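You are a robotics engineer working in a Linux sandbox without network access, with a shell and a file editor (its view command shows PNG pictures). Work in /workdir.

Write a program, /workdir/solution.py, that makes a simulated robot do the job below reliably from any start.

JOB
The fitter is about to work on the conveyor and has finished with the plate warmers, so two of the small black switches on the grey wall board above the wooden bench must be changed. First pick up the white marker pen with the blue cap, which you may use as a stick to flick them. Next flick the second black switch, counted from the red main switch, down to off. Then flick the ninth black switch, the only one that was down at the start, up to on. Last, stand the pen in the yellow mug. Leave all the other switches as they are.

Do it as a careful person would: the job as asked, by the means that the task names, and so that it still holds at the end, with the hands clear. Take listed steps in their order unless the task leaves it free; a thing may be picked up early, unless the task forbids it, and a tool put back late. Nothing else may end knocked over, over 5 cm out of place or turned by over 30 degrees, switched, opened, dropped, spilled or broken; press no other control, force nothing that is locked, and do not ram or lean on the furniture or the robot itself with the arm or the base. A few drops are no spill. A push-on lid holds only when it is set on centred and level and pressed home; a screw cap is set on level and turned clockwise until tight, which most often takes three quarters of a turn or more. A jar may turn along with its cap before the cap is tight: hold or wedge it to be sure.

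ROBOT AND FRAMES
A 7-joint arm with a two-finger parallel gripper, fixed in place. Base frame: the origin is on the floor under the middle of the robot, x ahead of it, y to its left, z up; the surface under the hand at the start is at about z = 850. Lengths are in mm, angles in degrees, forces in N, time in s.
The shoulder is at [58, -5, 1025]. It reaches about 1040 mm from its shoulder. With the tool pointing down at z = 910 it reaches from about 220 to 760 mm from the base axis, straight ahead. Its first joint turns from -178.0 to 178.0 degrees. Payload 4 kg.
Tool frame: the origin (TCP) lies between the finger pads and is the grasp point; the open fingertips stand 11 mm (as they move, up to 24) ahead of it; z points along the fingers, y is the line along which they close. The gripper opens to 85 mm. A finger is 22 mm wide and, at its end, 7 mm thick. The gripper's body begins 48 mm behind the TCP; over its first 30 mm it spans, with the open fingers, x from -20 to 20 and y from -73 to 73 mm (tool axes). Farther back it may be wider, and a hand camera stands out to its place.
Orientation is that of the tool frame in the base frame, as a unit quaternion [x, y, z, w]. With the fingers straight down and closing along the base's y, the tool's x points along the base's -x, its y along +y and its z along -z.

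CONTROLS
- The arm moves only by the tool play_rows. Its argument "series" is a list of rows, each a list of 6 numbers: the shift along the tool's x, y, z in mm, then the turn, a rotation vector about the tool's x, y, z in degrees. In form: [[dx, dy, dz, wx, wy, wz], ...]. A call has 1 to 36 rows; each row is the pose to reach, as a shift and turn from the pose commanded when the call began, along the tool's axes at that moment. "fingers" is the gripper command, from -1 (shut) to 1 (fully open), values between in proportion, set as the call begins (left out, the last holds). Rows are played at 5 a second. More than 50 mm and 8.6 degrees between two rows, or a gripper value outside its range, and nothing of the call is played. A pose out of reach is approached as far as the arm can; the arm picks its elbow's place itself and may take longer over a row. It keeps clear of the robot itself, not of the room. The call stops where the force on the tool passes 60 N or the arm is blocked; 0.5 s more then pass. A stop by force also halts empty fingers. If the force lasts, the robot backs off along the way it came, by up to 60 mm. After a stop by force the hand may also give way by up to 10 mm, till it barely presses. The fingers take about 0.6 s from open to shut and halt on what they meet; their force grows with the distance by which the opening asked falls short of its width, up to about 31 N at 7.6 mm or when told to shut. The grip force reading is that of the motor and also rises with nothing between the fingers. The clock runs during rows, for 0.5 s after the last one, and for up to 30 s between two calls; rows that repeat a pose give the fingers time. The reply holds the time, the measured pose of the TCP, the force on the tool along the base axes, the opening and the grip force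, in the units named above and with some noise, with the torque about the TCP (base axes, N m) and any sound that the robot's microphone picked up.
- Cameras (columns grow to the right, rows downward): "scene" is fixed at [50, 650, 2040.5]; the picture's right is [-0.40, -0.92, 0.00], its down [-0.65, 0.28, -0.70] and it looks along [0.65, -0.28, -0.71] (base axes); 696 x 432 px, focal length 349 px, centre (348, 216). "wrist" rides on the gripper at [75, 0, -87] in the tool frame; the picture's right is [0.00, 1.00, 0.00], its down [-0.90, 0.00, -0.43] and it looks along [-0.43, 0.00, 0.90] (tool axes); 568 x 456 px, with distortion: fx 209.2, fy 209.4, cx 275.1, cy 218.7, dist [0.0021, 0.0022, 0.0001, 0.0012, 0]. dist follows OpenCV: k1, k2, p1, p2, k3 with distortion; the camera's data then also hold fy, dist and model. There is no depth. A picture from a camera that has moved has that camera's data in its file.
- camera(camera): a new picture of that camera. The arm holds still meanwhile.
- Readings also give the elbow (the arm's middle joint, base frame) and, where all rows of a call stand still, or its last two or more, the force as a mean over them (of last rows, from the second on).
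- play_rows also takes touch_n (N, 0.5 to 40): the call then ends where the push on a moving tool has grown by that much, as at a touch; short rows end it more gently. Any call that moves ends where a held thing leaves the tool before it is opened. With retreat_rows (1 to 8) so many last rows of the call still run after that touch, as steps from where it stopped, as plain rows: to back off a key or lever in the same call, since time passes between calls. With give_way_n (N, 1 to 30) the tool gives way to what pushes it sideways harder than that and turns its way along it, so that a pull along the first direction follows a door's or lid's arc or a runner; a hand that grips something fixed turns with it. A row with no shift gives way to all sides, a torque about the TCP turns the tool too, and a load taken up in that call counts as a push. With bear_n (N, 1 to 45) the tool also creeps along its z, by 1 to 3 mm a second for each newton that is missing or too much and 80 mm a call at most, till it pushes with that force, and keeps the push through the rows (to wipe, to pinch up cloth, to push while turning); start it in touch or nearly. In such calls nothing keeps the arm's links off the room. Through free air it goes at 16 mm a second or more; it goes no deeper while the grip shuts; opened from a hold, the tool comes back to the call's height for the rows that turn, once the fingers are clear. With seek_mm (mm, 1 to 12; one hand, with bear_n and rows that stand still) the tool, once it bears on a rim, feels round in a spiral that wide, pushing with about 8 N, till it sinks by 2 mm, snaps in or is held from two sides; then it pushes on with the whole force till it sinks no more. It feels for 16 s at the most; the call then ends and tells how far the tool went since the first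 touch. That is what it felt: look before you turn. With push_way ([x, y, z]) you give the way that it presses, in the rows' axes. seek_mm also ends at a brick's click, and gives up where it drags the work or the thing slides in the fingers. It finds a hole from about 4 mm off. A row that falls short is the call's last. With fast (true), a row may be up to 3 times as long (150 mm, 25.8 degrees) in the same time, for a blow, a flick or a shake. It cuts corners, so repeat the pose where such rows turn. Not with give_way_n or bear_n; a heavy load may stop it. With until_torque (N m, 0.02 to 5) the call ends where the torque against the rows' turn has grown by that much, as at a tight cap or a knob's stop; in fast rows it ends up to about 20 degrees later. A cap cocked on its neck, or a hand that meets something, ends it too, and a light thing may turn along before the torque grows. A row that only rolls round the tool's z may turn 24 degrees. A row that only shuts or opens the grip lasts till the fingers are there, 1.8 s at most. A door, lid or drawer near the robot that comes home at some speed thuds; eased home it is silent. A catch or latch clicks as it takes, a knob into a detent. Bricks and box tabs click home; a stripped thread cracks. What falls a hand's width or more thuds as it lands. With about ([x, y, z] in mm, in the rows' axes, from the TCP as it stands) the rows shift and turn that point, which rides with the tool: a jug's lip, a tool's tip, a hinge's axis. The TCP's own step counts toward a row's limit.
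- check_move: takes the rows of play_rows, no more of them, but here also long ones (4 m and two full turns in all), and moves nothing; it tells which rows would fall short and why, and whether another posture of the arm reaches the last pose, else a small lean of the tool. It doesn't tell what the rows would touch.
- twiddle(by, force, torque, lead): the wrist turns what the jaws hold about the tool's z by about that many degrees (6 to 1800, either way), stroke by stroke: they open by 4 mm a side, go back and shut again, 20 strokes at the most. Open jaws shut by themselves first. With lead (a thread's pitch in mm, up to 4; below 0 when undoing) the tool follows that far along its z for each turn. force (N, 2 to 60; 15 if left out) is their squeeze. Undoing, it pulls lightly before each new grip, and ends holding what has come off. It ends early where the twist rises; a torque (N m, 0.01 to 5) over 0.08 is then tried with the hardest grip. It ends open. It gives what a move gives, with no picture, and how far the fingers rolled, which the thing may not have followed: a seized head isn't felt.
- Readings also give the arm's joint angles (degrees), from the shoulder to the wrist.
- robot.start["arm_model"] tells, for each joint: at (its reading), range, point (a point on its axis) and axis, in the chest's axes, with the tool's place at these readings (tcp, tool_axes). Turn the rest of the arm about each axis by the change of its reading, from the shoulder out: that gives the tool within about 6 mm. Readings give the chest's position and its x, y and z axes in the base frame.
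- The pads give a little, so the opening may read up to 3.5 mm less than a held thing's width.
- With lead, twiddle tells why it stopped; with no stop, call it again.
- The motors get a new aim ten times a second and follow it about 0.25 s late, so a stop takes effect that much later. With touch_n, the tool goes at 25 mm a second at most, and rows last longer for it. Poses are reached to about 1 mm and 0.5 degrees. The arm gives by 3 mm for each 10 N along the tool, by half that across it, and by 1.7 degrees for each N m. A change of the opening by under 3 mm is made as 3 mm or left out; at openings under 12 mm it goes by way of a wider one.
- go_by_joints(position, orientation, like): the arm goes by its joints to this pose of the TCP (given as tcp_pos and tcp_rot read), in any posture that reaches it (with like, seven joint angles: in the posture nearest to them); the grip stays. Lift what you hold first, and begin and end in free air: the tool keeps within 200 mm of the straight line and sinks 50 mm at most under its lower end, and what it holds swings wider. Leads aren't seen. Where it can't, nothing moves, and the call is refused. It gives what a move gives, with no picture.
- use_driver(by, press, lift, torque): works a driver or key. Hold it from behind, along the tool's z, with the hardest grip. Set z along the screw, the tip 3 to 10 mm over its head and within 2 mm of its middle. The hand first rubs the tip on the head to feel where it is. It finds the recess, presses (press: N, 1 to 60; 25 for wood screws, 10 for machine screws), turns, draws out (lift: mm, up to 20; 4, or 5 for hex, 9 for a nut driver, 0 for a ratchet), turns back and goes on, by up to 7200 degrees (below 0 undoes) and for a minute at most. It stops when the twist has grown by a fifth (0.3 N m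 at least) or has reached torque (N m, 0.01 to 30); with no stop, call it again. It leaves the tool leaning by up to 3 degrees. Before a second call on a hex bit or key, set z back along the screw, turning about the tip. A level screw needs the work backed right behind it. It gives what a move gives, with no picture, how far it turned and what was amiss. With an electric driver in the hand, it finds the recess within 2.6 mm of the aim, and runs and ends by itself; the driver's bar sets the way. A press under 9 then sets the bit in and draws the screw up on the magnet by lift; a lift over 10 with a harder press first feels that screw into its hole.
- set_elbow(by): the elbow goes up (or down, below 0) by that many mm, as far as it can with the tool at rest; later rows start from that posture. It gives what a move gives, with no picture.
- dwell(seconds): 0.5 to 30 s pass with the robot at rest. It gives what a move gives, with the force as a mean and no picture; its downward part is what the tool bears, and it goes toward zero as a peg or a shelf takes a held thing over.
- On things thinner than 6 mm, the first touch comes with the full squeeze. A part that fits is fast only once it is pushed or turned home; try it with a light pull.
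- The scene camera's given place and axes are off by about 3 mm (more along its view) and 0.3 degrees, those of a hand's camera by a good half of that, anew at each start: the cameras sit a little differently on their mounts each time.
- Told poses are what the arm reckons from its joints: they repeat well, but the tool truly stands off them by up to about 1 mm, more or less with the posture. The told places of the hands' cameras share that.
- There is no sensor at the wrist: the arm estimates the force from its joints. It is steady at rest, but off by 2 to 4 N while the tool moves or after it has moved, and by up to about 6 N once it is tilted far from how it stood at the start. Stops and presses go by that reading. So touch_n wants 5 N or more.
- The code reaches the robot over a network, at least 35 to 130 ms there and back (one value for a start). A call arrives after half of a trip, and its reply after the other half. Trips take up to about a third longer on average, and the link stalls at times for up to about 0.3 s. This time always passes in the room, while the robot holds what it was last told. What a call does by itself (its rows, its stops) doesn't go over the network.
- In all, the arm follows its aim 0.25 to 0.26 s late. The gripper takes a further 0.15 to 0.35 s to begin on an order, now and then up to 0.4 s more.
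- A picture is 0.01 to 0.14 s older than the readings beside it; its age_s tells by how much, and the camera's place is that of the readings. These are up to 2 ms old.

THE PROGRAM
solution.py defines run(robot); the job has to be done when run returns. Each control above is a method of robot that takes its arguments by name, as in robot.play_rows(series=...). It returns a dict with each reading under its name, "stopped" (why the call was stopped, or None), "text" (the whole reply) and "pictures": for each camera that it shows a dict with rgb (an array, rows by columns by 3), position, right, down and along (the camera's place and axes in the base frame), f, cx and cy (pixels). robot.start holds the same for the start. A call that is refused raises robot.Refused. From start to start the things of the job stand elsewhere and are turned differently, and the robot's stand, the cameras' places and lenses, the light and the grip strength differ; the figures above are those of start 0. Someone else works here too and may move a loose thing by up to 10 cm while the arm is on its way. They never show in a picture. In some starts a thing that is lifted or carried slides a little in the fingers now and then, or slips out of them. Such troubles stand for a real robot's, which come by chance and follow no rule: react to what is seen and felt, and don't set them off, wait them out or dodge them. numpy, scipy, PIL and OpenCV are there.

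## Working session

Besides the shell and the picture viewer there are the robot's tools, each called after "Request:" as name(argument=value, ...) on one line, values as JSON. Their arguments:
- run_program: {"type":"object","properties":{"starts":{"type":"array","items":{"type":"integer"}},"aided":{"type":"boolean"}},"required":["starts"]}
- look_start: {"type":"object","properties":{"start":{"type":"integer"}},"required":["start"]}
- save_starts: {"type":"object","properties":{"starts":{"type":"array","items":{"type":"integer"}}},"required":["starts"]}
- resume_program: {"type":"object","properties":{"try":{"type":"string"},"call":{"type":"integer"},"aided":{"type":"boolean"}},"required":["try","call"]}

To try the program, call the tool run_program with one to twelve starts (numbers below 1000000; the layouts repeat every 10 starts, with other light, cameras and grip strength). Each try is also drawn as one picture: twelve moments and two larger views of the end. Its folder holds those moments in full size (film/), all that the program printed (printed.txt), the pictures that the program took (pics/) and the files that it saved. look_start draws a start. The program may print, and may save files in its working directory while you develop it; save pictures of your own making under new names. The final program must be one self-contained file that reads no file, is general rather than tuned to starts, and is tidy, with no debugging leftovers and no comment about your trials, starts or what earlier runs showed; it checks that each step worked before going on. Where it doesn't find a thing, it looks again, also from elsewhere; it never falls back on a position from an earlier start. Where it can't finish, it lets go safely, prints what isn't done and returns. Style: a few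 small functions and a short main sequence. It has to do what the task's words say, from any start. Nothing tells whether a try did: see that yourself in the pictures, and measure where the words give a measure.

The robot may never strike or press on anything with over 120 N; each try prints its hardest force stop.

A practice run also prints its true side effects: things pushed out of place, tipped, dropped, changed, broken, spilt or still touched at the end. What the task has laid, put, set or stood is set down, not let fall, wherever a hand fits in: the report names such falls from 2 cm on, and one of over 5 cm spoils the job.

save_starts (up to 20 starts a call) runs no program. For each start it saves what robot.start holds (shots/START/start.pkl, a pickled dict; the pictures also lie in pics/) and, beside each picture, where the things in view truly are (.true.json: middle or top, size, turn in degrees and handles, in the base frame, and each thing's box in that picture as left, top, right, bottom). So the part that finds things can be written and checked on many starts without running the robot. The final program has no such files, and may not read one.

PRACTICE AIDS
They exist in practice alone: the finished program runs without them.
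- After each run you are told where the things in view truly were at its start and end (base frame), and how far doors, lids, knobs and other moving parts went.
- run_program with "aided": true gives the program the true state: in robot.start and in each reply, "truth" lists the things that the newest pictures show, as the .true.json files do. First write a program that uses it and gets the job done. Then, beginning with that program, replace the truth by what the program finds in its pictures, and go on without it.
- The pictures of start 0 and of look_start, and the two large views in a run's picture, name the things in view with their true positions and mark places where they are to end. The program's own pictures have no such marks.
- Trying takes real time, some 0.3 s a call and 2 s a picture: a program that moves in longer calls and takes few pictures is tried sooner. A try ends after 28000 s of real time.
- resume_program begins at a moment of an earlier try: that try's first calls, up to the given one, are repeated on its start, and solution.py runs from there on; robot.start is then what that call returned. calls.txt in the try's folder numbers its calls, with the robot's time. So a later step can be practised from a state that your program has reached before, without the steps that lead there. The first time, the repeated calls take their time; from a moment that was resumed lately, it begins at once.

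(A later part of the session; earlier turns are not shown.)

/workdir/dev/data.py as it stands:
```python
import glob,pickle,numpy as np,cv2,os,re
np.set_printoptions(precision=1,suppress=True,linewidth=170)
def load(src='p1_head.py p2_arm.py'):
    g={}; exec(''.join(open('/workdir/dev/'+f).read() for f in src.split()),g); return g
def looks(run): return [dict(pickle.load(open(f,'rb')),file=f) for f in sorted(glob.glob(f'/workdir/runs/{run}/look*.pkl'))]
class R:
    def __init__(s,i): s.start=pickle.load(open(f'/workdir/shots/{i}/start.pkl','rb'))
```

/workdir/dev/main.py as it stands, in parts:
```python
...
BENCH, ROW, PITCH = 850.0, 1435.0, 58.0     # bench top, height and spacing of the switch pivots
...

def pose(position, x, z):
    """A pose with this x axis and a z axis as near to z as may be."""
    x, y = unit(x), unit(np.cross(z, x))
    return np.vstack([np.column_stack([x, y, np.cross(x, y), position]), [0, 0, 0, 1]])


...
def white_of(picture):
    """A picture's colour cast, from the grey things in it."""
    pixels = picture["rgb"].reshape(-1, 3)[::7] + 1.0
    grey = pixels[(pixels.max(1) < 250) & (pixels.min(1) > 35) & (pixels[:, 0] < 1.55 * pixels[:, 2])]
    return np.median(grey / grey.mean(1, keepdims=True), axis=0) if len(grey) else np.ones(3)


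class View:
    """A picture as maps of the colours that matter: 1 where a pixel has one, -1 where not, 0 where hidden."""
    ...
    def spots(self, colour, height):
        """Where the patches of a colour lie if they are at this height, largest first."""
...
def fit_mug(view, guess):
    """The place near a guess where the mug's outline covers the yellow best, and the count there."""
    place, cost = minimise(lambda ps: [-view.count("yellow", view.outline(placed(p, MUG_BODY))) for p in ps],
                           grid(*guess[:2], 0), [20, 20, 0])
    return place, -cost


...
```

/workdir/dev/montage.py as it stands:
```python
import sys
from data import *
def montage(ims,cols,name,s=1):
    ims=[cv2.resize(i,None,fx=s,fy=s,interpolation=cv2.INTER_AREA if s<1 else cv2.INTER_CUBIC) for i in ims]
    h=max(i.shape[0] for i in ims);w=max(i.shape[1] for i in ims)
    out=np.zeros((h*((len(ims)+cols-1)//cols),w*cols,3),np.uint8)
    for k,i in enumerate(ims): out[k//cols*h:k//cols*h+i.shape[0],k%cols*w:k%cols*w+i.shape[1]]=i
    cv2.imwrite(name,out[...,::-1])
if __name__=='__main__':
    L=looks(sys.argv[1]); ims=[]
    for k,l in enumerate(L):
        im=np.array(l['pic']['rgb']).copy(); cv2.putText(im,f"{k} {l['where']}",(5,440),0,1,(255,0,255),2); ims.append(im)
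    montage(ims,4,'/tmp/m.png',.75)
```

Request:
run_program(starts=[3020,3021,3022,3023,3024,3025,3026,3027,3028,3029], aided=false)

```text
start 3020: the program ran to its end; ended at 157 s after 112 calls; force stops 0; side effects: none; picture: runs/034_start3020/film.png
truly, at the start (base frame, mm): marker pen middle [436.0, -65.0, 859.0], turned -153.0 degrees; conveyor breaker middle [650.0, 334.0, 1443.0], turned to 60.0 degrees (shut 0.0, open 60.0); warmers breaker middle [650.0, -72.0, 1427.0], turned to -0.0 degrees (shut 0.0, open 60.0); mug middle [382.0, 186.0, 896.0], turned 53.0 degrees; test pump lever middle [580.0, -173.0, 1160.0], turned to -0.0 degrees (shut 0.0, open 30.0); cold tap middle [599.0, 235.0, 936.0], turned -90.0 degrees; standpipe middle [430.0, 345.0, 985.0], turned 0.0 degrees; hot tap middle [599.0, 345.0, 936.0], turned -90.0 degrees; cutlery breaker middle [650.0, 102.0, 1443.0], turned to 60.0 degrees (shut 0.0, open 60.0); lift breaker middle [650.0, 44.0, 1443.0], turned to 60.0 degrees (shut 0.0, open 60.0); glasswashers breaker middle [650.0, 160.0, 1443.0], turned to 60.0 degrees (shut 0.0, open 60.0); potwash breaker middle [650.0, -14.0, 1443.0], turned to 60.0 degrees (shut 0.0, open 60.0); standpipe middle [430.0, 420.0, 985.0], turned 0.0 degrees; extractor breaker middle [650.0, 218.0, 1443.0], turned to 60.0 degrees (shut 0.0, open 60.0); water pump pliers middle [260.0, -99.0, 858.0], turned 85.0 degrees; disposer breaker middle [650.0, 276.0, 1443.0], turned to 60.0 degrees (shut 0.0, open 60.0)
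truly, at the end (base frame, mm): marker pen middle [371.0, 188.0, 921.0], turned -89.0 degrees; conveyor breaker middle [650.0, 334.0, 1427.0], turned to -0.0 degrees (shut 0.0, open 60.0); warmers breaker middle [650.0, -72.0, 1443.0], turned to 60.0 degrees (shut 0.0, open 60.0); mug middle [382.0, 186.0, 896.0], turned 52.0 degrees; water pump pliers middle [260.0, -99.0, 858.0], turned 85.0 degrees; test pump lever middle [580.0, -173.0, 1160.0], turned to -0.0 degrees (shut 0.0, open 30.0); standpipe middle [430.0, 345.0, 985.0], turned 0.0 degrees; cold tap middle [599.0, 235.0, 936.0], turned -90.0 degrees; test pump bleed switch middle [489.0, -270.0, 900.0], turned to -0.0 degrees (shut 0.0, open 90.0); standpipe middle [430.0, 420.0, 985.0], turned 0.0 degrees
truly, parts that move: conveyor breaker turns from 0 (shut) to 60 (open) degrees: 60 at the start, -0 to 60 on the way, -0 at the end; warmers breaker turns from 0 (shut) to 60 (open) degrees: -0 at the start, -0 to 60 on the way, 60 at the end; test pump lever turns from 0 (shut) to 30 (open) degrees: -0 at the start, -0 to -0 on the way, -0 at the end; cutlery breaker turns from 0 (shut) to 60 (open) degrees: 60 at the start, 60 to 60 on the way, 60 at the end; lift breaker turns from 0 (shut) to 60 (open) degrees: 60 at the start, 60 to 60 on the way, 60 at the end; glasswashers breaker turns from 0 (shut) to 60 (open) degrees: 60 at the start, 60 to 60 on the way, 60 at the end; potwash breaker turns from 0 (shut) to 60 (open) degrees: 60 at the start, 60 to 60 on the way, 60 at the end; extractor breaker turns from 0 (shut) to 60 (open) degrees: 60 at the start, 60 to 60 on the way, 60 at the end
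Done: second switch off, ninth switch on, pen in the mug.

start 3021: the program ran to its end; ended at 150 s after 107 calls; force stops 0; side effects: none; picture: runs/034_start3021/film.png
truly, at the start (base frame, mm): marker pen middle [473.0, 116.0, 859.0], turned -123.0 degrees; conveyor breaker middle [700.0, 334.0, 1443.0], turned to 60.0 degrees (shut 0.0, open 60.0); warmers breaker middle [700.0, -72.0, 1427.0], turned to -0.0 degrees (shut 0.0, open 60.0); mug middle [334.0, 394.0, 896.0], turned 165.0 degrees; test pump lever middle [630.0, -173.0, 1160.0], turned to -0.0 degrees (shut 0.0, open 30.0); test pump bleed switch middle [539.0, -270.0, 900.0], turned to -0.0 degrees (shut 0.0, open 90.0); water pump pliers middle [310.0, -99.0, 858.0], turned 85.0 degrees; bench breaker middle [700.0, -130.0, 1443.0], turned to 60.0 degrees (shut 0.0, open 60.0); potwash breaker middle [700.0, -14.0, 1443.0], turned to 60.0 degrees (shut 0.0, open 60.0); crushers breaker middle [700.0, -188.0, 1443.0], turned to 60.0 degrees (shut 0.0, open 60.0); tape measure middle [320.0, -350.0, 883.0], turned -60.0 degrees; lift breaker middle [700.0, 44.0, 1443.0], turned to 60.0 degrees (shut 0.0, open 60.0); baler breaker middle [700.0, -246.0, 1443.0], turned to 60.0 degrees (shut 0.0, open 60.0); cold tap middle [649.0, 235.0, 936.0], turned -90.0 degrees; cutlery breaker middle [700.0, 102.0, 1443.0], turned to 60.0 degrees (shut 0.0, open 60.0)
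truly, at the end (base frame, mm): marker pen middle [358.0, 406.0, 921.0], turned -97.0 degrees; conveyor breaker middle [700.0, 334.0, 1427.0], turned to -0.0 degrees (shut 0.0, open 60.0); mug middle [334.0, 394.0, 896.0], turned 165.0 degrees; standpipe middle [480.0, 345.0, 985.0], turned 0.0 degrees; standpipe middle [480.0, 420.0, 985.0], turned 0.0 degrees; standpipe middle [480.0, 495.0, 985.0], turned 0.0 degrees; cold tap middle [649.0, 235.0, 936.0], turned -90.0 degrees; hot tap middle [649.0, 345.0, 936.0], turned -90.0 degrees; standpipe middle [480.0, 570.0, 985.0], turned 0.0 degrees; cold tap middle [649.0, 455.0, 936.0], turned -90.0 degrees; water pump pliers middle [310.0, -99.0, 858.0], turned 85.0 degrees
truly, parts that move: conveyor breaker turns from 0 (shut) to 60 (open) degrees: 60 at the start, -0 to 60 on the way, -0 at the end; warmers breaker turns from 0 (shut) to 60 (open) degrees: -0 at the start, -0 to 60 on the way, 60 at the end; test pump lever turns from 0 (shut) to 30 (open) degrees: -0 at the start, -0 to -0 on the way, -0 at the end; test pump bleed switch turns from 0 (shut) to 90 (open) degrees: -0 at the start, -0 to -0 on the way, -0 at the end; bench breaker turns from 0 (shut) to 60 (open) degrees: 60 at the start, 60 to 60 on the way, 60 at the end; potwash breaker turns from 0 (shut) to 60 (open) degrees: 60 at the start, 60 to 60 on the way, 60 at the end; crushers breaker turns from 0 (shut) to 60 (open) degrees: 60 at the start, 60 to 60 on the way, 60 at the end; lift breaker turns from 0 (shut) to 60 (open) degrees: 60 at the start, 60 to 60 on the way, 60 at the end
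Done: second switch off, ninth switch on, pen in the mug.

start 3022: the program ran to its end; ended at 158 s after 109 calls; force stops 0; side effects: none; picture: runs/034_start3022/film.png
truly, at the start (base frame, mm): marker pen middle [66.0, -461.0, 859.0], turned -161.0 degrees; conveyor breaker middle [434.0, -650.0, 1443.0], turned to 60.0 degrees (shut 0.0, open 60.0); warmers breaker middle [28.0, -650.0, 1427.0], turned to -0.0 degrees (shut 0.0, open 60.0); mug middle [449.0, -274.0, 896.0], turned 102.0 degrees; standpipe middle [445.0, -430.0, 985.0], turned -90.0 degrees; standpipe middle [520.0, -430.0, 985.0], turned -90.0 degrees
truly, at the end (base frame, mm): marker pen middle [455.0, -307.0, 921.0], turned 94.0 degrees; conveyor breaker middle [434.0, -650.0, 1427.0], turned to -0.0 degrees (shut 0.0, open 60.0); warmers breaker middle [28.0, -650.0, 1443.0], turned to 60.0 degrees (shut 0.0, open 60.0); mug middle [449.0, -274.0, 896.0], turned 102.0 degrees; standpipe middle [445.0, -430.0, 985.0], turned -90.0 degrees; standpipe middle [520.0, -430.0, 985.0], turned -90.0 degrees; standpipe middle [595.0, -430.0, 985.0], turned -90.0 degrees; standpipe middle [670.0, -430.0, 985.0], turned -90.0 degrees
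truly, parts that move: conveyor breaker turns from 0 (shut) to 60 (open) degrees: 60 at the start, -0 to 60 on the way, -0 at the end; warmers breaker turns from 0 (shut) to 60 (open) degrees: -0 at the start, -0 to 60 on the way, 60 at the end; main breaker turns from 0 (shut) to 60 (open) degrees: 60 at the start, 60 to 60 on the way, 60 at the end; dishwasher breaker turns from 0 (shut) to 60 (open) degrees: 60 at the start, 60 to 60 on the way, 60 at the end; disposer breaker turns from 0 (shut) to 60 (open) degrees: 60 at the start, 60 to 60 on the way, 60 at the end; extractor breaker turns from 0 (shut) to 60 (open) degrees: 60 at the start, 60 to 60 on the way, 60 at the end; glasswashers breaker turns from 0 (shut) to 60 (open) degrees: 60 at the start, 60 to 60 on the way, 60 at the end; cutlery breaker turns from 0 (shut) to 60 (open) degrees: 60 at the start, 60 to 60 on the way, 60 at the end
Done: second switch off, ninth switch on, pen in the mug.

start 3023: the program ran to its end; ended at 155 s after 109 calls; force stops 0; side effects: none; picture: runs/034_start3023/film.png
truly, at the start (base frame, mm): marker pen middle [498.0, 17.0, 859.0], turned 168.0 degrees; conveyor breaker middle [750.0, 234.0, 1443.0], turned to 60.0 degrees (shut 0.0, open 60.0); warmers breaker middle [750.0, -172.0, 1427.0], turned to -0.0 degrees (shut 0.0, open 60.0); mug middle [381.0, 301.0, 896.0], turned 163.0 degrees; standpipe middle [530.0, 245.0, 985.0], turned 0.0 degrees; standpipe middle [530.0, 320.0, 985.0], turned 0.0 degrees; water pump pliers middle [360.0, -199.0, 858.0], turned 85.0 degrees; cold tap middle [699.0, 135.0, 936.0], turned -90.0 degrees; standpipe middle [530.0, 395.0, 985.0], turned 0.0 degrees; test pump lever middle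 [680.0, -273.0, 1160.0], turned to -0.0 degrees (shut 0.0, open 30.0)
truly, at the end (base frame, mm): marker pen middle [404.0, 312.0, 921.0], turned -98.0 degrees; conveyor breaker middle [750.0, 234.0, 1427.0], turned to -0.0 degrees (shut 0.0, open 60.0); warmers breaker middle [750.0, -172.0, 1443.0], turned to 60.0 degrees (shut 0.0, open 60.0); mug middle [381.0, 301.0, 896.0], turned 163.0 degrees; standpipe middle [530.0, 245.0, 985.0], turned 0.0 degrees; standpipe middle [530.0, 320.0, 985.0], turned 0.0 degrees; standpipe middle [530.0, 395.0, 985.0], turned 0.0 degrees; standpipe middle [530.0, 470.0, 985.0], turned 0.0 degrees; cold tap middle [699.0, 135.0, 936.0], turned -90.0 degrees; hot tap middle [699.0, 245.0, 936.0], turned -90.0 degrees
truly, parts that move: conveyor breaker turns from 0 (shut) to 60 (open) degrees: 60 at the start, -0 to 60 on the way, -0 at the end; warmers breaker turns from 0 (shut) to 60 (open) degrees: -0 at the start, -0 to 60 on the way, 60 at the end; test pump lever turns from 0 (shut) to 30 (open) degrees: -0 at the start, -0 to -0 on the way, -0 at the end; top small parts chest drawer slides from 0 (shut) to 315 (open) mm: 0 at the start, 0 to 0 on the way, 0 at the end; extractor breaker turns from 0 (shut) to 60 (open) degrees: 60 at the start, 60 to 60 on the way, 60 at the end; glasswashers breaker turns from 0 (shut) to 60 (open) degrees: 60 at the start, 60 to 60 on the way, 60 at the end; disposer breaker turns from 0 (shut) to 60 (open) degrees: 60 at the start, 60 to 60 on the way, 60 at the end; cutlery breaker turns from 0 (shut) to 60 (open) degrees: 60 at the start, 60 to 60 on the way, 60 at the end
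Done: second switch off, ninth switch on, pen in the mug.

start 3024: the program ran to its end; ended at 172 s after 119 calls; force stops 0; side effects: none; picture: runs/034_start3024/film.png
truly, at the start (base frame, mm): marker pen middle [428.0, 183.0, 859.0], turned -37.0 degrees; conveyor breaker middle [650.0, 434.0, 1443.0], turned to 60.0 degrees (shut 0.0, open 60.0); warmers breaker middle [650.0, 28.0, 1427.0], turned to -0.0 degrees (shut 0.0, open 60.0); mug middle [443.0, 311.0, 896.0], turned 71.0 degrees; test pump lever middle [580.0, -73.0, 1160.0], turned to -0.0 degrees (shut 0.0, open 30.0); water pump pliers middle [260.0, 1.0, 858.0], turned 85.0 degrees; test pump bleed switch middle [489.0, -170.0, 900.0], turned to -0.0 degrees (shut 0.0, open 90.0); tape measure middle [270.0, -250.0, 883.0], turned -60.0 degrees; bench breaker middle [650.0, -30.0, 1443.0], turned to 60.0 degrees (shut 0.0, open 60.0); crushers breaker middle [650.0, -88.0, 1443.0], turned to 60.0 degrees (shut 0.0, open 60.0); baler breaker middle [650.0, -146.0, 1443.0], turned to 60.0 degrees (shut 0.0, open 60.0); potwash breaker middle [650.0, 86.0, 1443.0], turned to 60.0 degrees (shut 0.0, open 60.0)
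truly, at the end (base frame, mm): marker pen middle [364.0, 299.0, 922.0], turned -69.0 degrees; conveyor breaker middle [650.0, 434.0, 1427.0], turned to -0.0 degrees (shut 0.0, open 60.0); warmers breaker middle [650.0, 28.0, 1443.0], turned to 60.0 degrees (shut 0.0, open 60.0); mug middle [376.0, 299.0, 896.0], turned 76.0 degrees; water pump pliers middle [260.0, 1.0, 858.0], turned 85.0 degrees; standpipe middle [430.0, 445.0, 985.0], turned 0.0 degrees; test pump lever middle [580.0, -73.0, 1160.0], turned to -0.0 degrees (shut 0.0, open 30.0); cold tap middle [599.0, 335.0, 936.0], turned -90.0 degrees; standpipe middle [430.0, 520.0, 985.0], turned 0.0 degrees; test pump bleed switch middle [489.0, -170.0, 900.0], turned to -0.0 degrees (shut 0.0, open 90.0)
truly, parts that move: conveyor breaker turns from 0 (shut) to 60 (open) degrees: 60 at the start, -0 to 60 on the way, -0 at the end; warmers breaker turns from 0 (shut) to 60 (open) degrees: -0 at the start, -0 to 60 on the way, 60 at the end; test pump lever turns from 0 (shut) to 30 (open) degrees: -0 at the start, -0 to -0 on the way, -0 at the end; test pump bleed switch turns from 0 (shut) to 90 (open) degrees: -0 at the start, -0 to -0 on the way, -0 at the end; bench breaker turns from 0 (shut) to 60 (open) degrees: 60 at the start, 60 to 60 on the way, 60 at the end; crushers breaker turns from 0 (shut) to 60 (open) degrees: 60 at the start, 60 to 60 on the way, 60 at the end; baler breaker turns from 0 (shut) to 60 (open) degrees: 60 at the start, 60 to 60 on the way, 60 at the end; potwash breaker turns from 0 (shut) to 60 (open) degrees: 60 at the start, 60 to 60 on the way, 60 at the end
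Done: second switch off, ninth switch on, pen in the mug.

start 3025: the program ran to its end; ended at 141 s after 101 calls; force stops 0; side effects: none; picture: runs/034_start3025/film.png
truly, at the start (base frame, mm): marker pen middle [475.0, 32.0, 859.0], turned -4.0 degrees; conveyor breaker middle [750.0, 234.0, 1443.0], turned to 60.0 degrees (shut 0.0, open 60.0); warmers breaker middle [750.0, -172.0, 1427.0], turned to -0.0 degrees (shut 0.0, open 60.0); mug middle [417.0, 285.0, 896.0], turned 137.0 degrees; standpipe middle [530.0, 245.0, 985.0], turned 0.0 degrees; standpipe middle [530.0, 320.0, 985.0], turned 0.0 degrees; water pump pliers middle [360.0, -199.0, 858.0], turned 85.0 degrees; cold tap middle [699.0, 135.0, 936.0], turned -90.0 degrees; standpipe middle [530.0, 395.0, 985.0], turned 0.0 degrees; test pump lever middle [680.0, -273.0, 1160.0], turned to -0.0 degrees (shut 0.0, open 30.0)
truly, at the end (base frame, mm): marker pen middle [429.0, 289.0, 921.0], turned -100.0 degrees; conveyor breaker middle [750.0, 234.0, 1427.0], turned to -0.0 degrees (shut 0.0, open 60.0); warmers breaker middle [750.0, -172.0, 1443.0], turned to 60.0 degrees (shut 0.0, open 60.0); mug middle [417.0, 285.0, 896.0], turned 137.0 degrees; standpipe middle [530.0, 245.0, 985.0], turned 0.0 degrees; standpipe middle [530.0, 320.0, 985.0], turned 0.0 degrees; standpipe middle [530.0, 395.0, 985.0], turned 0.0 degrees; standpipe middle [530.0, 470.0, 985.0], turned 0.0 degrees; cold tap middle [699.0, 135.0, 936.0], turned -90.0 degrees; hot tap middle [699.0, 245.0, 936.0], turned -90.0 degrees; water pump pliers middle [360.0, -199.0, 858.0], turned 85.0 degrees
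truly, parts that move: conveyor breaker turns from 0 (shut) to 60 (open) degrees: 60 at the start, -0 to 60 on the way, -0 at the end; warmers breaker turns from 0 (shut) to 60 (open) degrees: -0 at the start, -0 to 60 on the way, 60 at the end; test pump lever turns from 0 (shut) to 30 (open) degrees: -0 at the start, -0 to -0 on the way, -0 at the end; disposer breaker turns from 0 (shut) to 60 (open) degrees: 60 at the start, 60 to 60 on the way, 60 at the end; extractor breaker turns from 0 (shut) to 60 (open) degrees: 60 at the start, 60 to 60 on the way, 60 at the end; glasswashers breaker turns from 0 (shut) to 60 (open) degrees: 60 at the start, 60 to 60 on the way, 60 at the end; dishwasher breaker turns from 0 (shut) to 60 (open) degrees: 60 at the start, 60 to 60 on the way, 60 at the end; cutlery breaker turns from 0 (shut) to 60 (open) degrees: 60 at the start, 60 to 60 on the way, 60 at the end
Done: second switch off, ninth switch on, pen in the mug.

start 3026: the program ran to its end; ended at 161 s after 109 calls; force stops 0; side effects: none; picture: runs/034_start3026/film.png
truly, at the start (base frame, mm): marker pen middle [515.0, -67.0, 859.0], turned 78.0 degrees; conveyor breaker middle [750.0, 284.0, 1443.0], turned to 60.0 degrees (shut 0.0, open 60.0); warmers breaker middle [750.0, -122.0, 1427.0], turned to -0.0 degrees (shut 0.0, open 60.0); mug middle [382.0, 234.0, 896.0], turned 127.0 degrees; standpipe middle [530.0, 295.0, 985.0], turned 0.0 degrees; cold tap middle [699.0, 185.0, 936.0], turned -90.0 degrees; test pump lever middle [680.0, -223.0, 1160.0], turned to -0.0 degrees (shut 0.0, open 30.0); standpipe middle [530.0, 370.0, 985.0], turned 0.0 degrees; water pump pliers middle [360.0, -149.0, 858.0], turned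 85.0 degrees; hot tap middle [699.0, 295.0, 936.0], turned -90.0 degrees; cutlery breaker middle [750.0, 52.0, 1443.0], turned to 60.0 degrees (shut 0.0, open 60.0); glasswashers breaker middle [750.0, 110.0, 1443.0], turned to 60.0 degrees (shut 0.0, open 60.0); lift breaker middle [750.0, -6.0, 1443.0], turned to 60.0 degrees (shut 0.0, open 60.0); extractor breaker middle [750.0, 168.0, 1443.0], turned to 60.0 degrees (shut 0.0, open 60.0); potwash breaker middle [750.0, -64.0, 1443.0], turned to 60.0 degrees (shut 0.0, open 60.0); standpipe middle [530.0, 445.0, 985.0], turned 0.0 degrees
truly, at the end (base frame, mm): marker pen middle [396.0, 235.0, 921.0], turned -95.0 degrees; conveyor breaker middle [750.0, 284.0, 1427.0], turned to -0.0 degrees (shut 0.0, open 60.0); warmers breaker middle [750.0, -122.0, 1443.0], turned to 60.0 degrees (shut 0.0, open 60.0); mug middle [382.0, 234.0, 896.0], turned 127.0 degrees; standpipe middle [530.0, 295.0, 985.0], turned 0.0 degrees; water pump pliers middle [360.0, -149.0, 858.0], turned 85.0 degrees; standpipe middle [530.0, 370.0, 985.0], turned 0.0 degrees; standpipe middle [530.0, 445.0, 985.0], turned 0.0 degrees; cold tap middle [699.0, 185.0, 936.0], turned -90.0 degrees
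truly, parts that move: conveyor breaker turns from 0 (shut) to 60 (open) degrees: 60 at the start, -0 to 60 on the way, -0 at the end; warmers breaker turns from 0 (shut) to 60 (open) degrees: -0 at the start, -0 to 60 on the way, 60 at the end; test pump lever turns from 0 (shut) to 30 (open) degrees: -0 at the start, -0 to -0 on the way, -0 at the end; cutlery breaker turns from 0 (shut) to 60 (open) degrees: 60 at the start, 60 to 60 on the way, 60 at the end; glasswashers breaker turns from 0 (shut) to 60 (open) degrees: 60 at the start, 60 to 60 on the way, 60 at the end; lift breaker turns from 0 (shut) to 60 (open) degrees: 60 at the start, 60 to 60 on the way, 60 at the end; extractor breaker turns from 0 (shut) to 60 (open) degrees: 60 at the start, 60 to 60 on the way, 60 at the end; potwash breaker turns from 0 (shut) to 60 (open) degrees: 60 at the start, 60 to 60 on the way, 60 at the end
Done: second switch off, ninth switch on, pen in the mug.

start 3027: the program ran to its end; ended at 165 s after 109 calls; force stops 0; side effects: none; picture: runs/034_start3027/film.png
truly, at the start (base frame, mm): marker pen middle [479.0, -18.0, 859.0], turned 112.0 degrees; conveyor breaker middle [700.0, 284.0, 1443.0], turned to 60.0 degrees (shut 0.0, open 60.0); warmers breaker middle [700.0, -122.0, 1427.0], turned to -0.0 degrees (shut 0.0, open 60.0); mug middle [430.0, 164.0, 896.0], turned 102.0 degrees; standpipe middle [480.0, 295.0, 985.0], turned 0.0 degrees; cold tap middle [649.0, 185.0, 936.0], turned -90.0 degrees; test pump lever middle [630.0, -223.0, 1160.0], turned to -0.0 degrees (shut 0.0, open 30.0); standpipe middle [480.0, 370.0, 985.0], turned 0.0 degrees; hot tap middle [649.0, 295.0, 936.0], turned -90.0 degrees; cutlery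 breaker middle [700.0, 52.0, 1443.0], turned to 60.0 degrees (shut 0.0, open 60.0); glasswashers breaker middle [700.0, 110.0, 1443.0], turned to 60.0 degrees (shut 0.0, open 60.0); lift breaker middle [700.0, -6.0, 1443.0], turned to 60.0 degrees (shut 0.0, open 60.0); water pump pliers middle [310.0, -149.0, 858.0], turned 85.0 degrees; extractor breaker middle [700.0, 168.0, 1443.0], turned to 60.0 degrees (shut 0.0, open 60.0); potwash breaker middle [700.0, -64.0, 1443.0], turned to 60.0 degrees (shut 0.0, open 60.0); disposer breaker middle [700.0, 226.0, 1443.0], turned to 60.0 degrees (shut 0.0, open 60.0)
truly, at the end (base frame, mm): marker pen middle [431.0, 161.0, 920.0], turned -85.0 degrees; conveyor breaker middle [700.0, 284.0, 1427.0], turned to -0.0 degrees (shut 0.0, open 60.0); warmers breaker middle [700.0, -122.0, 1443.0], turned to 60.0 degrees (shut 0.0, open 60.0); mug middle [430.0, 164.0, 896.0], turned 102.0 degrees; standpipe middle [480.0, 295.0, 985.0], turned 0.0 degrees; water pump pliers middle [310.0, -149.0, 858.0], turned 85.0 degrees; standpipe middle [480.0, 370.0, 985.0], turned 0.0 degrees; cold tap middle [649.0, 185.0, 936.0], turned -90.0 degrees; test pump lever middle [630.0, -223.0, 1160.0], turned to -0.0 degrees (shut 0.0, open 30.0); standpipe middle [480.0, 445.0, 985.0], turned 0.0 degrees
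truly, parts that move: conveyor breaker turns from 0 (shut) to 60 (open) degrees: 60 at the start, -0 to 60 on the way, -0 at the end; warmers breaker turns from 0 (shut) to 60 (open) degrees: -0 at the start, -0 to 60 on the way, 60 at the end; test pump lever turns from 0 (shut) to 30 (open) degrees: -0 at the start, -0 to -0 on the way, -0 at the end; cutlery breaker turns from 0 (shut) to 60 (open) degrees: 60 at the start, 60 to 60 on the way, 60 at the end; glasswashers breaker turns from 0 (shut) to 60 (open) degrees: 60 at the start, 60 to 60 on the way, 60 at the end; lift breaker turns from 0 (shut) to 60 (open) degrees: 60 at the start, 60 to 60 on the way, 60 at the end; extractor breaker turns from 0 (shut) to 60 (open) degrees: 60 at the start, 60 to 60 on the way, 60 at the end; potwash breaker turns from 0 (shut) to 60 (open) degrees: 60 at the start, 60 to 60 on the way, 60 at the end
Done: second switch off, ninth switch on, pen in the mug.

start 3028: the program ran to its end; ended at 143 s after 103 calls; force stops 0; side effects: none; picture: runs/034_start3028/film.png
truly, at the start (base frame, mm): marker pen middle [499.0, -7.0, 859.0], turned 37.0 degrees; conveyor breaker middle [750.0, 234.0, 1443.0], turned to 60.0 degrees (shut 0.0, open 60.0); warmers breaker middle [750.0, -172.0, 1427.0], turned to -0.0 degrees (shut 0.0, open 60.0); mug middle [418.0, 230.0, 896.0], turned 44.0 degrees; standpipe middle [530.0, 245.0, 985.0], turned 0.0 degrees; water pump pliers middle [360.0, -199.0, 858.0], turned 85.0 degrees; standpipe middle [530.0, 320.0, 985.0], turned 0.0 degrees; cold tap middle [699.0, 135.0, 936.0], turned -90.0 degrees; test pump lever middle [680.0, -273.0, 1160.0], turned to -0.0 degrees (shut 0.0, open 30.0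); standpipe middle [530.0, 395.0, 985.0], turned 0.0 degrees
truly, at the end (base frame, mm): marker pen middle [408.0, 236.0, 922.0], turned -89.0 degrees; conveyor breaker middle [750.0, 234.0, 1427.0], turned to -0.0 degrees (shut 0.0, open 60.0); mug middle [418.0, 230.0, 896.0], turned 44.0 degrees; standpipe middle [530.0, 245.0, 985.0], turned 0.0 degrees; standpipe middle [530.0, 320.0, 985.0], turned 0.0 degrees; standpipe middle [530.0, 395.0, 985.0], turned 0.0 degrees; water pump pliers middle [360.0, -199.0, 858.0], turned 85.0 degrees; cold tap middle [699.0, 135.0, 936.0], turned -90.0 degrees; standpipe middle [530.0, 470.0, 985.0], turned 0.0 degrees; hot tap middle [699.0, 245.0, 936.0], turned -90.0 degrees
truly, parts that move: conveyor breaker turns from 0 (shut) to 60 (open) degrees: 60 at the start, -0 to 60 on the way, -0 at the end; warmers breaker turns from 0 (shut) to 60 (open) degrees: -0 at the start, -0 to 60 on the way, 60 at the end; test pump lever turns from 0 (shut) to 30 (open) degrees: -0 at the start, -0 to -0 on the way, -0 at the end; extractor breaker turns from 0 (shut) to 60 (open) degrees: 60 at the start, 60 to 60 on the way, 60 at the end; glasswashers breaker turns from 0 (shut) to 60 (open) degrees: 60 at the start, 60 to 60 on the way, 60 at the end; disposer breaker turns from 0 (shut) to 60 (open) degrees: 60 at the start, 60 to 60 on the way, 60 at the end; cutlery breaker turns from 0 (shut) to 60 (open) degrees: 60 at the start, 60 to 60 on the way, 60 at the end; lift breaker turns from 0 (shut) to 60 (open) degrees: 60 at the start, 60 to 60 on the way, 60 at the end
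Done: second switch off, ninth switch on, pen in the mug.

start 3029: the program ran to its end; ended at 134 s after 100 calls; force stops 0; side effects: none; picture: runs/034_start3029/film.png
truly, at the start (base frame, mm): marker pen middle [394.0, -229.0, 859.0], turned -56.0 degrees; conveyor breaker middle [696.0, -294.0, 1443.0], turned to 60.0 degrees (shut 0.0, open 60.0); warmers breaker middle [409.0, -581.0, 1427.0], turned to -0.0 degrees (shut 0.0, open 60.0); mug middle [420.0, -21.0, 896.0], turned 133.0 degrees; standpipe middle [548.0, -131.0, 985.0], turned -45.0 degrees; standpipe middle [601.0, -78.0, 985.0], turned -45.0 degrees; standpipe middle [654.0, -25.0, 985.0], turned -45.0 degrees; standpipe middle [707.0, 28.0, 985.0], turned -45.0 degrees; hot tap middle [667.0, -250.0, 936.0], turned -135.0 degrees; cold tap middle [589.0, -328.0, 936.0], turned -135.0 degrees
truly, at the end (base frame, mm): marker pen middle [444.0, -24.0, 921.0], turned -128.0 degrees; conveyor breaker middle [696.0, -294.0, 1427.0], turned to -0.0 degrees (shut 0.0, open 60.0); warmers breaker middle [409.0, -581.0, 1443.0], turned to 60.0 degrees (shut 0.0, open 60.0); mug middle [420.0, -21.0, 896.0], turned 133.0 degrees; standpipe middle [548.0, -131.0, 985.0], turned -45.0 degrees; standpipe middle [601.0, -78.0, 985.0], turned -45.0 degrees; standpipe middle [654.0, -25.0, 985.0], turned -45.0 degrees; standpipe middle [707.0, 28.0, 985.0], turned -45.0 degrees
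truly, parts that move: conveyor breaker turns from 0 (shut) to 60 (open) degrees: 60 at the start, -0 to 60 on the way, -0 at the end; warmers breaker turns from 0 (shut) to 60 (open) degrees: -0 at the start, -0 to 60 on the way, 60 at the end; extractor breaker turns from 0 (shut) to 60 (open) degrees: 60 at the start, 60 to 60 on the way, 60 at the end; disposer breaker turns from 0 (shut) to 60 (open) degrees: 60 at the start, 60 to 60 on the way, 60 at the end; glasswashers breaker turns from 0 (shut) to 60 (open) degrees: 60 at the start, 60 to 60 on the way, 60 at the end; cutlery breaker turns from 0 (shut) to 60 (open) degrees: 60 at the start, 60 to 60 on the way, 60 at the end; dishwasher breaker turns from 0 (shut) to 60 (open) degrees: 60 at the start, 60 to 60 on the way, 60 at the end; lift breaker turns from 0 (shut) to 60 (open) degrees: 60 at the start, 60 to 60 on the way, 60 at the end
Done: second switch off, ninth switch on, pen in the mug.
```

View /workdir/runs/034_start3024/film.png

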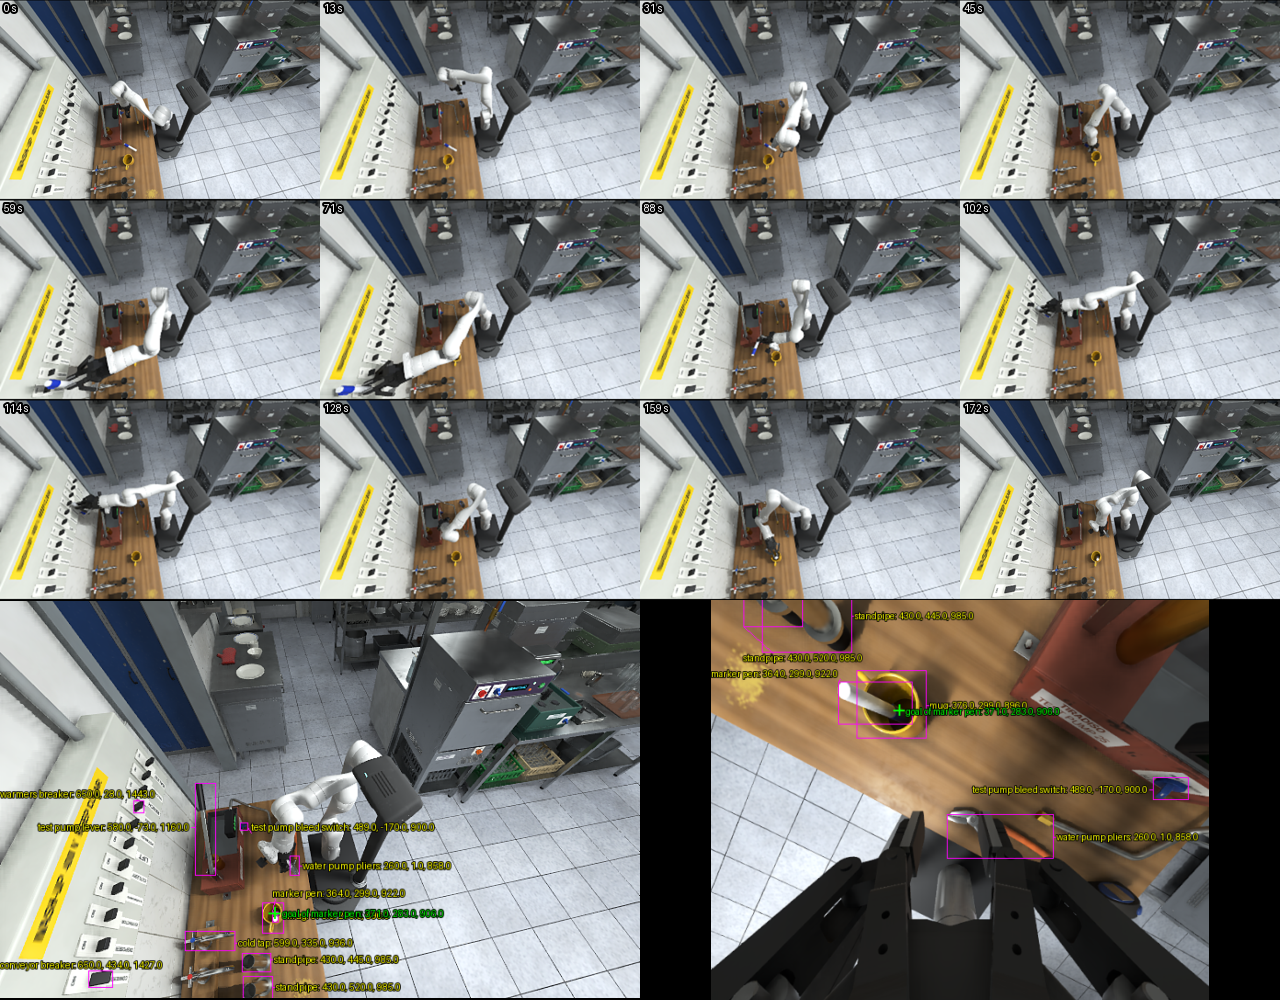

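```bash
cd /workdir; cmp solution.py runs/034_start3024/solution.py && cmp solution.py dev/main.py && echo same; cat runs/034_start302*/printed.txt | sort | uniq -c
```

```text
same
     10 Done: second switch off, ninth switch on, pen in the mug.
```

```bash
cd /workdir/dev; ls ../runs/034_start3024/pics | grep png | head -12 | tr '\n' ' '; grep camera ../runs/034_start3024/calls.txt | head -8; python - <<'E'
from montage import *
import json
F=sorted(glob.glob('/workdir/runs/034_start3024/pics/*wrist.png'))
g=load('main.py'); globals().update(g)
ims=[]
for f in F[:9]:
    im=cv2.imread(f)[...,::-1].copy(); j=json.load(open(f[:-4]+'.json')); j=j.get('camera',j)
    try:
        p=dict(j,rgb=im); v=View(p,white_of(p)); sp=v.spots('yellow',BENCH+60)
        print(os.path.basename(f),np.array(p['position']),fit_mug(v,sp[0])[0][:2] if len(sp) else None)
    except Exception as e: print(f,e,list(j))
    cv2.putText(im,os.path.basename(f)[:3],(5,440),0,1,(255,0,255),2); ims.append(im)
montage(ims[2:8],3,'/tmp/m.png',.6)
E
```

```text
000_scene.png 000_wrist.png 013_wrist.png 021_wrist.png 024_wrist.png 027_wrist.png 031_wrist.png 033_wrist.png 039_wrist.png 047_wrist.png 049_wrist.png 051_wrist.png 10 20.7 s camera
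16 30.9 s camera
19 32.8 s camera
22 35.0 s camera
25 39.1 s camera
27 42.9 s camera
32 49.6 s camera
38 59.8 s camera
000_wrist.png [ 298.2  -30.3 1216.4] [437.5 296.8]
013_wrist.png [ 374.1  259.9 1393.5] [533.2  28.1]
021_wrist.png [ 330.3  258.8 1263.5] [439.8 297.8]
024_wrist.png [ 330.3  258.8 1263.5] [439.9 297.8]
027_wrist.png [ 334.1  260.4 1212.2] [438.9 297.4]
031_wrist.png [ 435.1  130.4 1053.6] [370.8 283.5]
033_wrist.png [441.9 140.5 989. ] [306.2 366.8]
039_wrist.png [ 434.   130.5 1053. ] [373.4 284.8]
047_wrist.png [ 434.3  410.3 1569.7] [ 38877.8 -17931.9]
```

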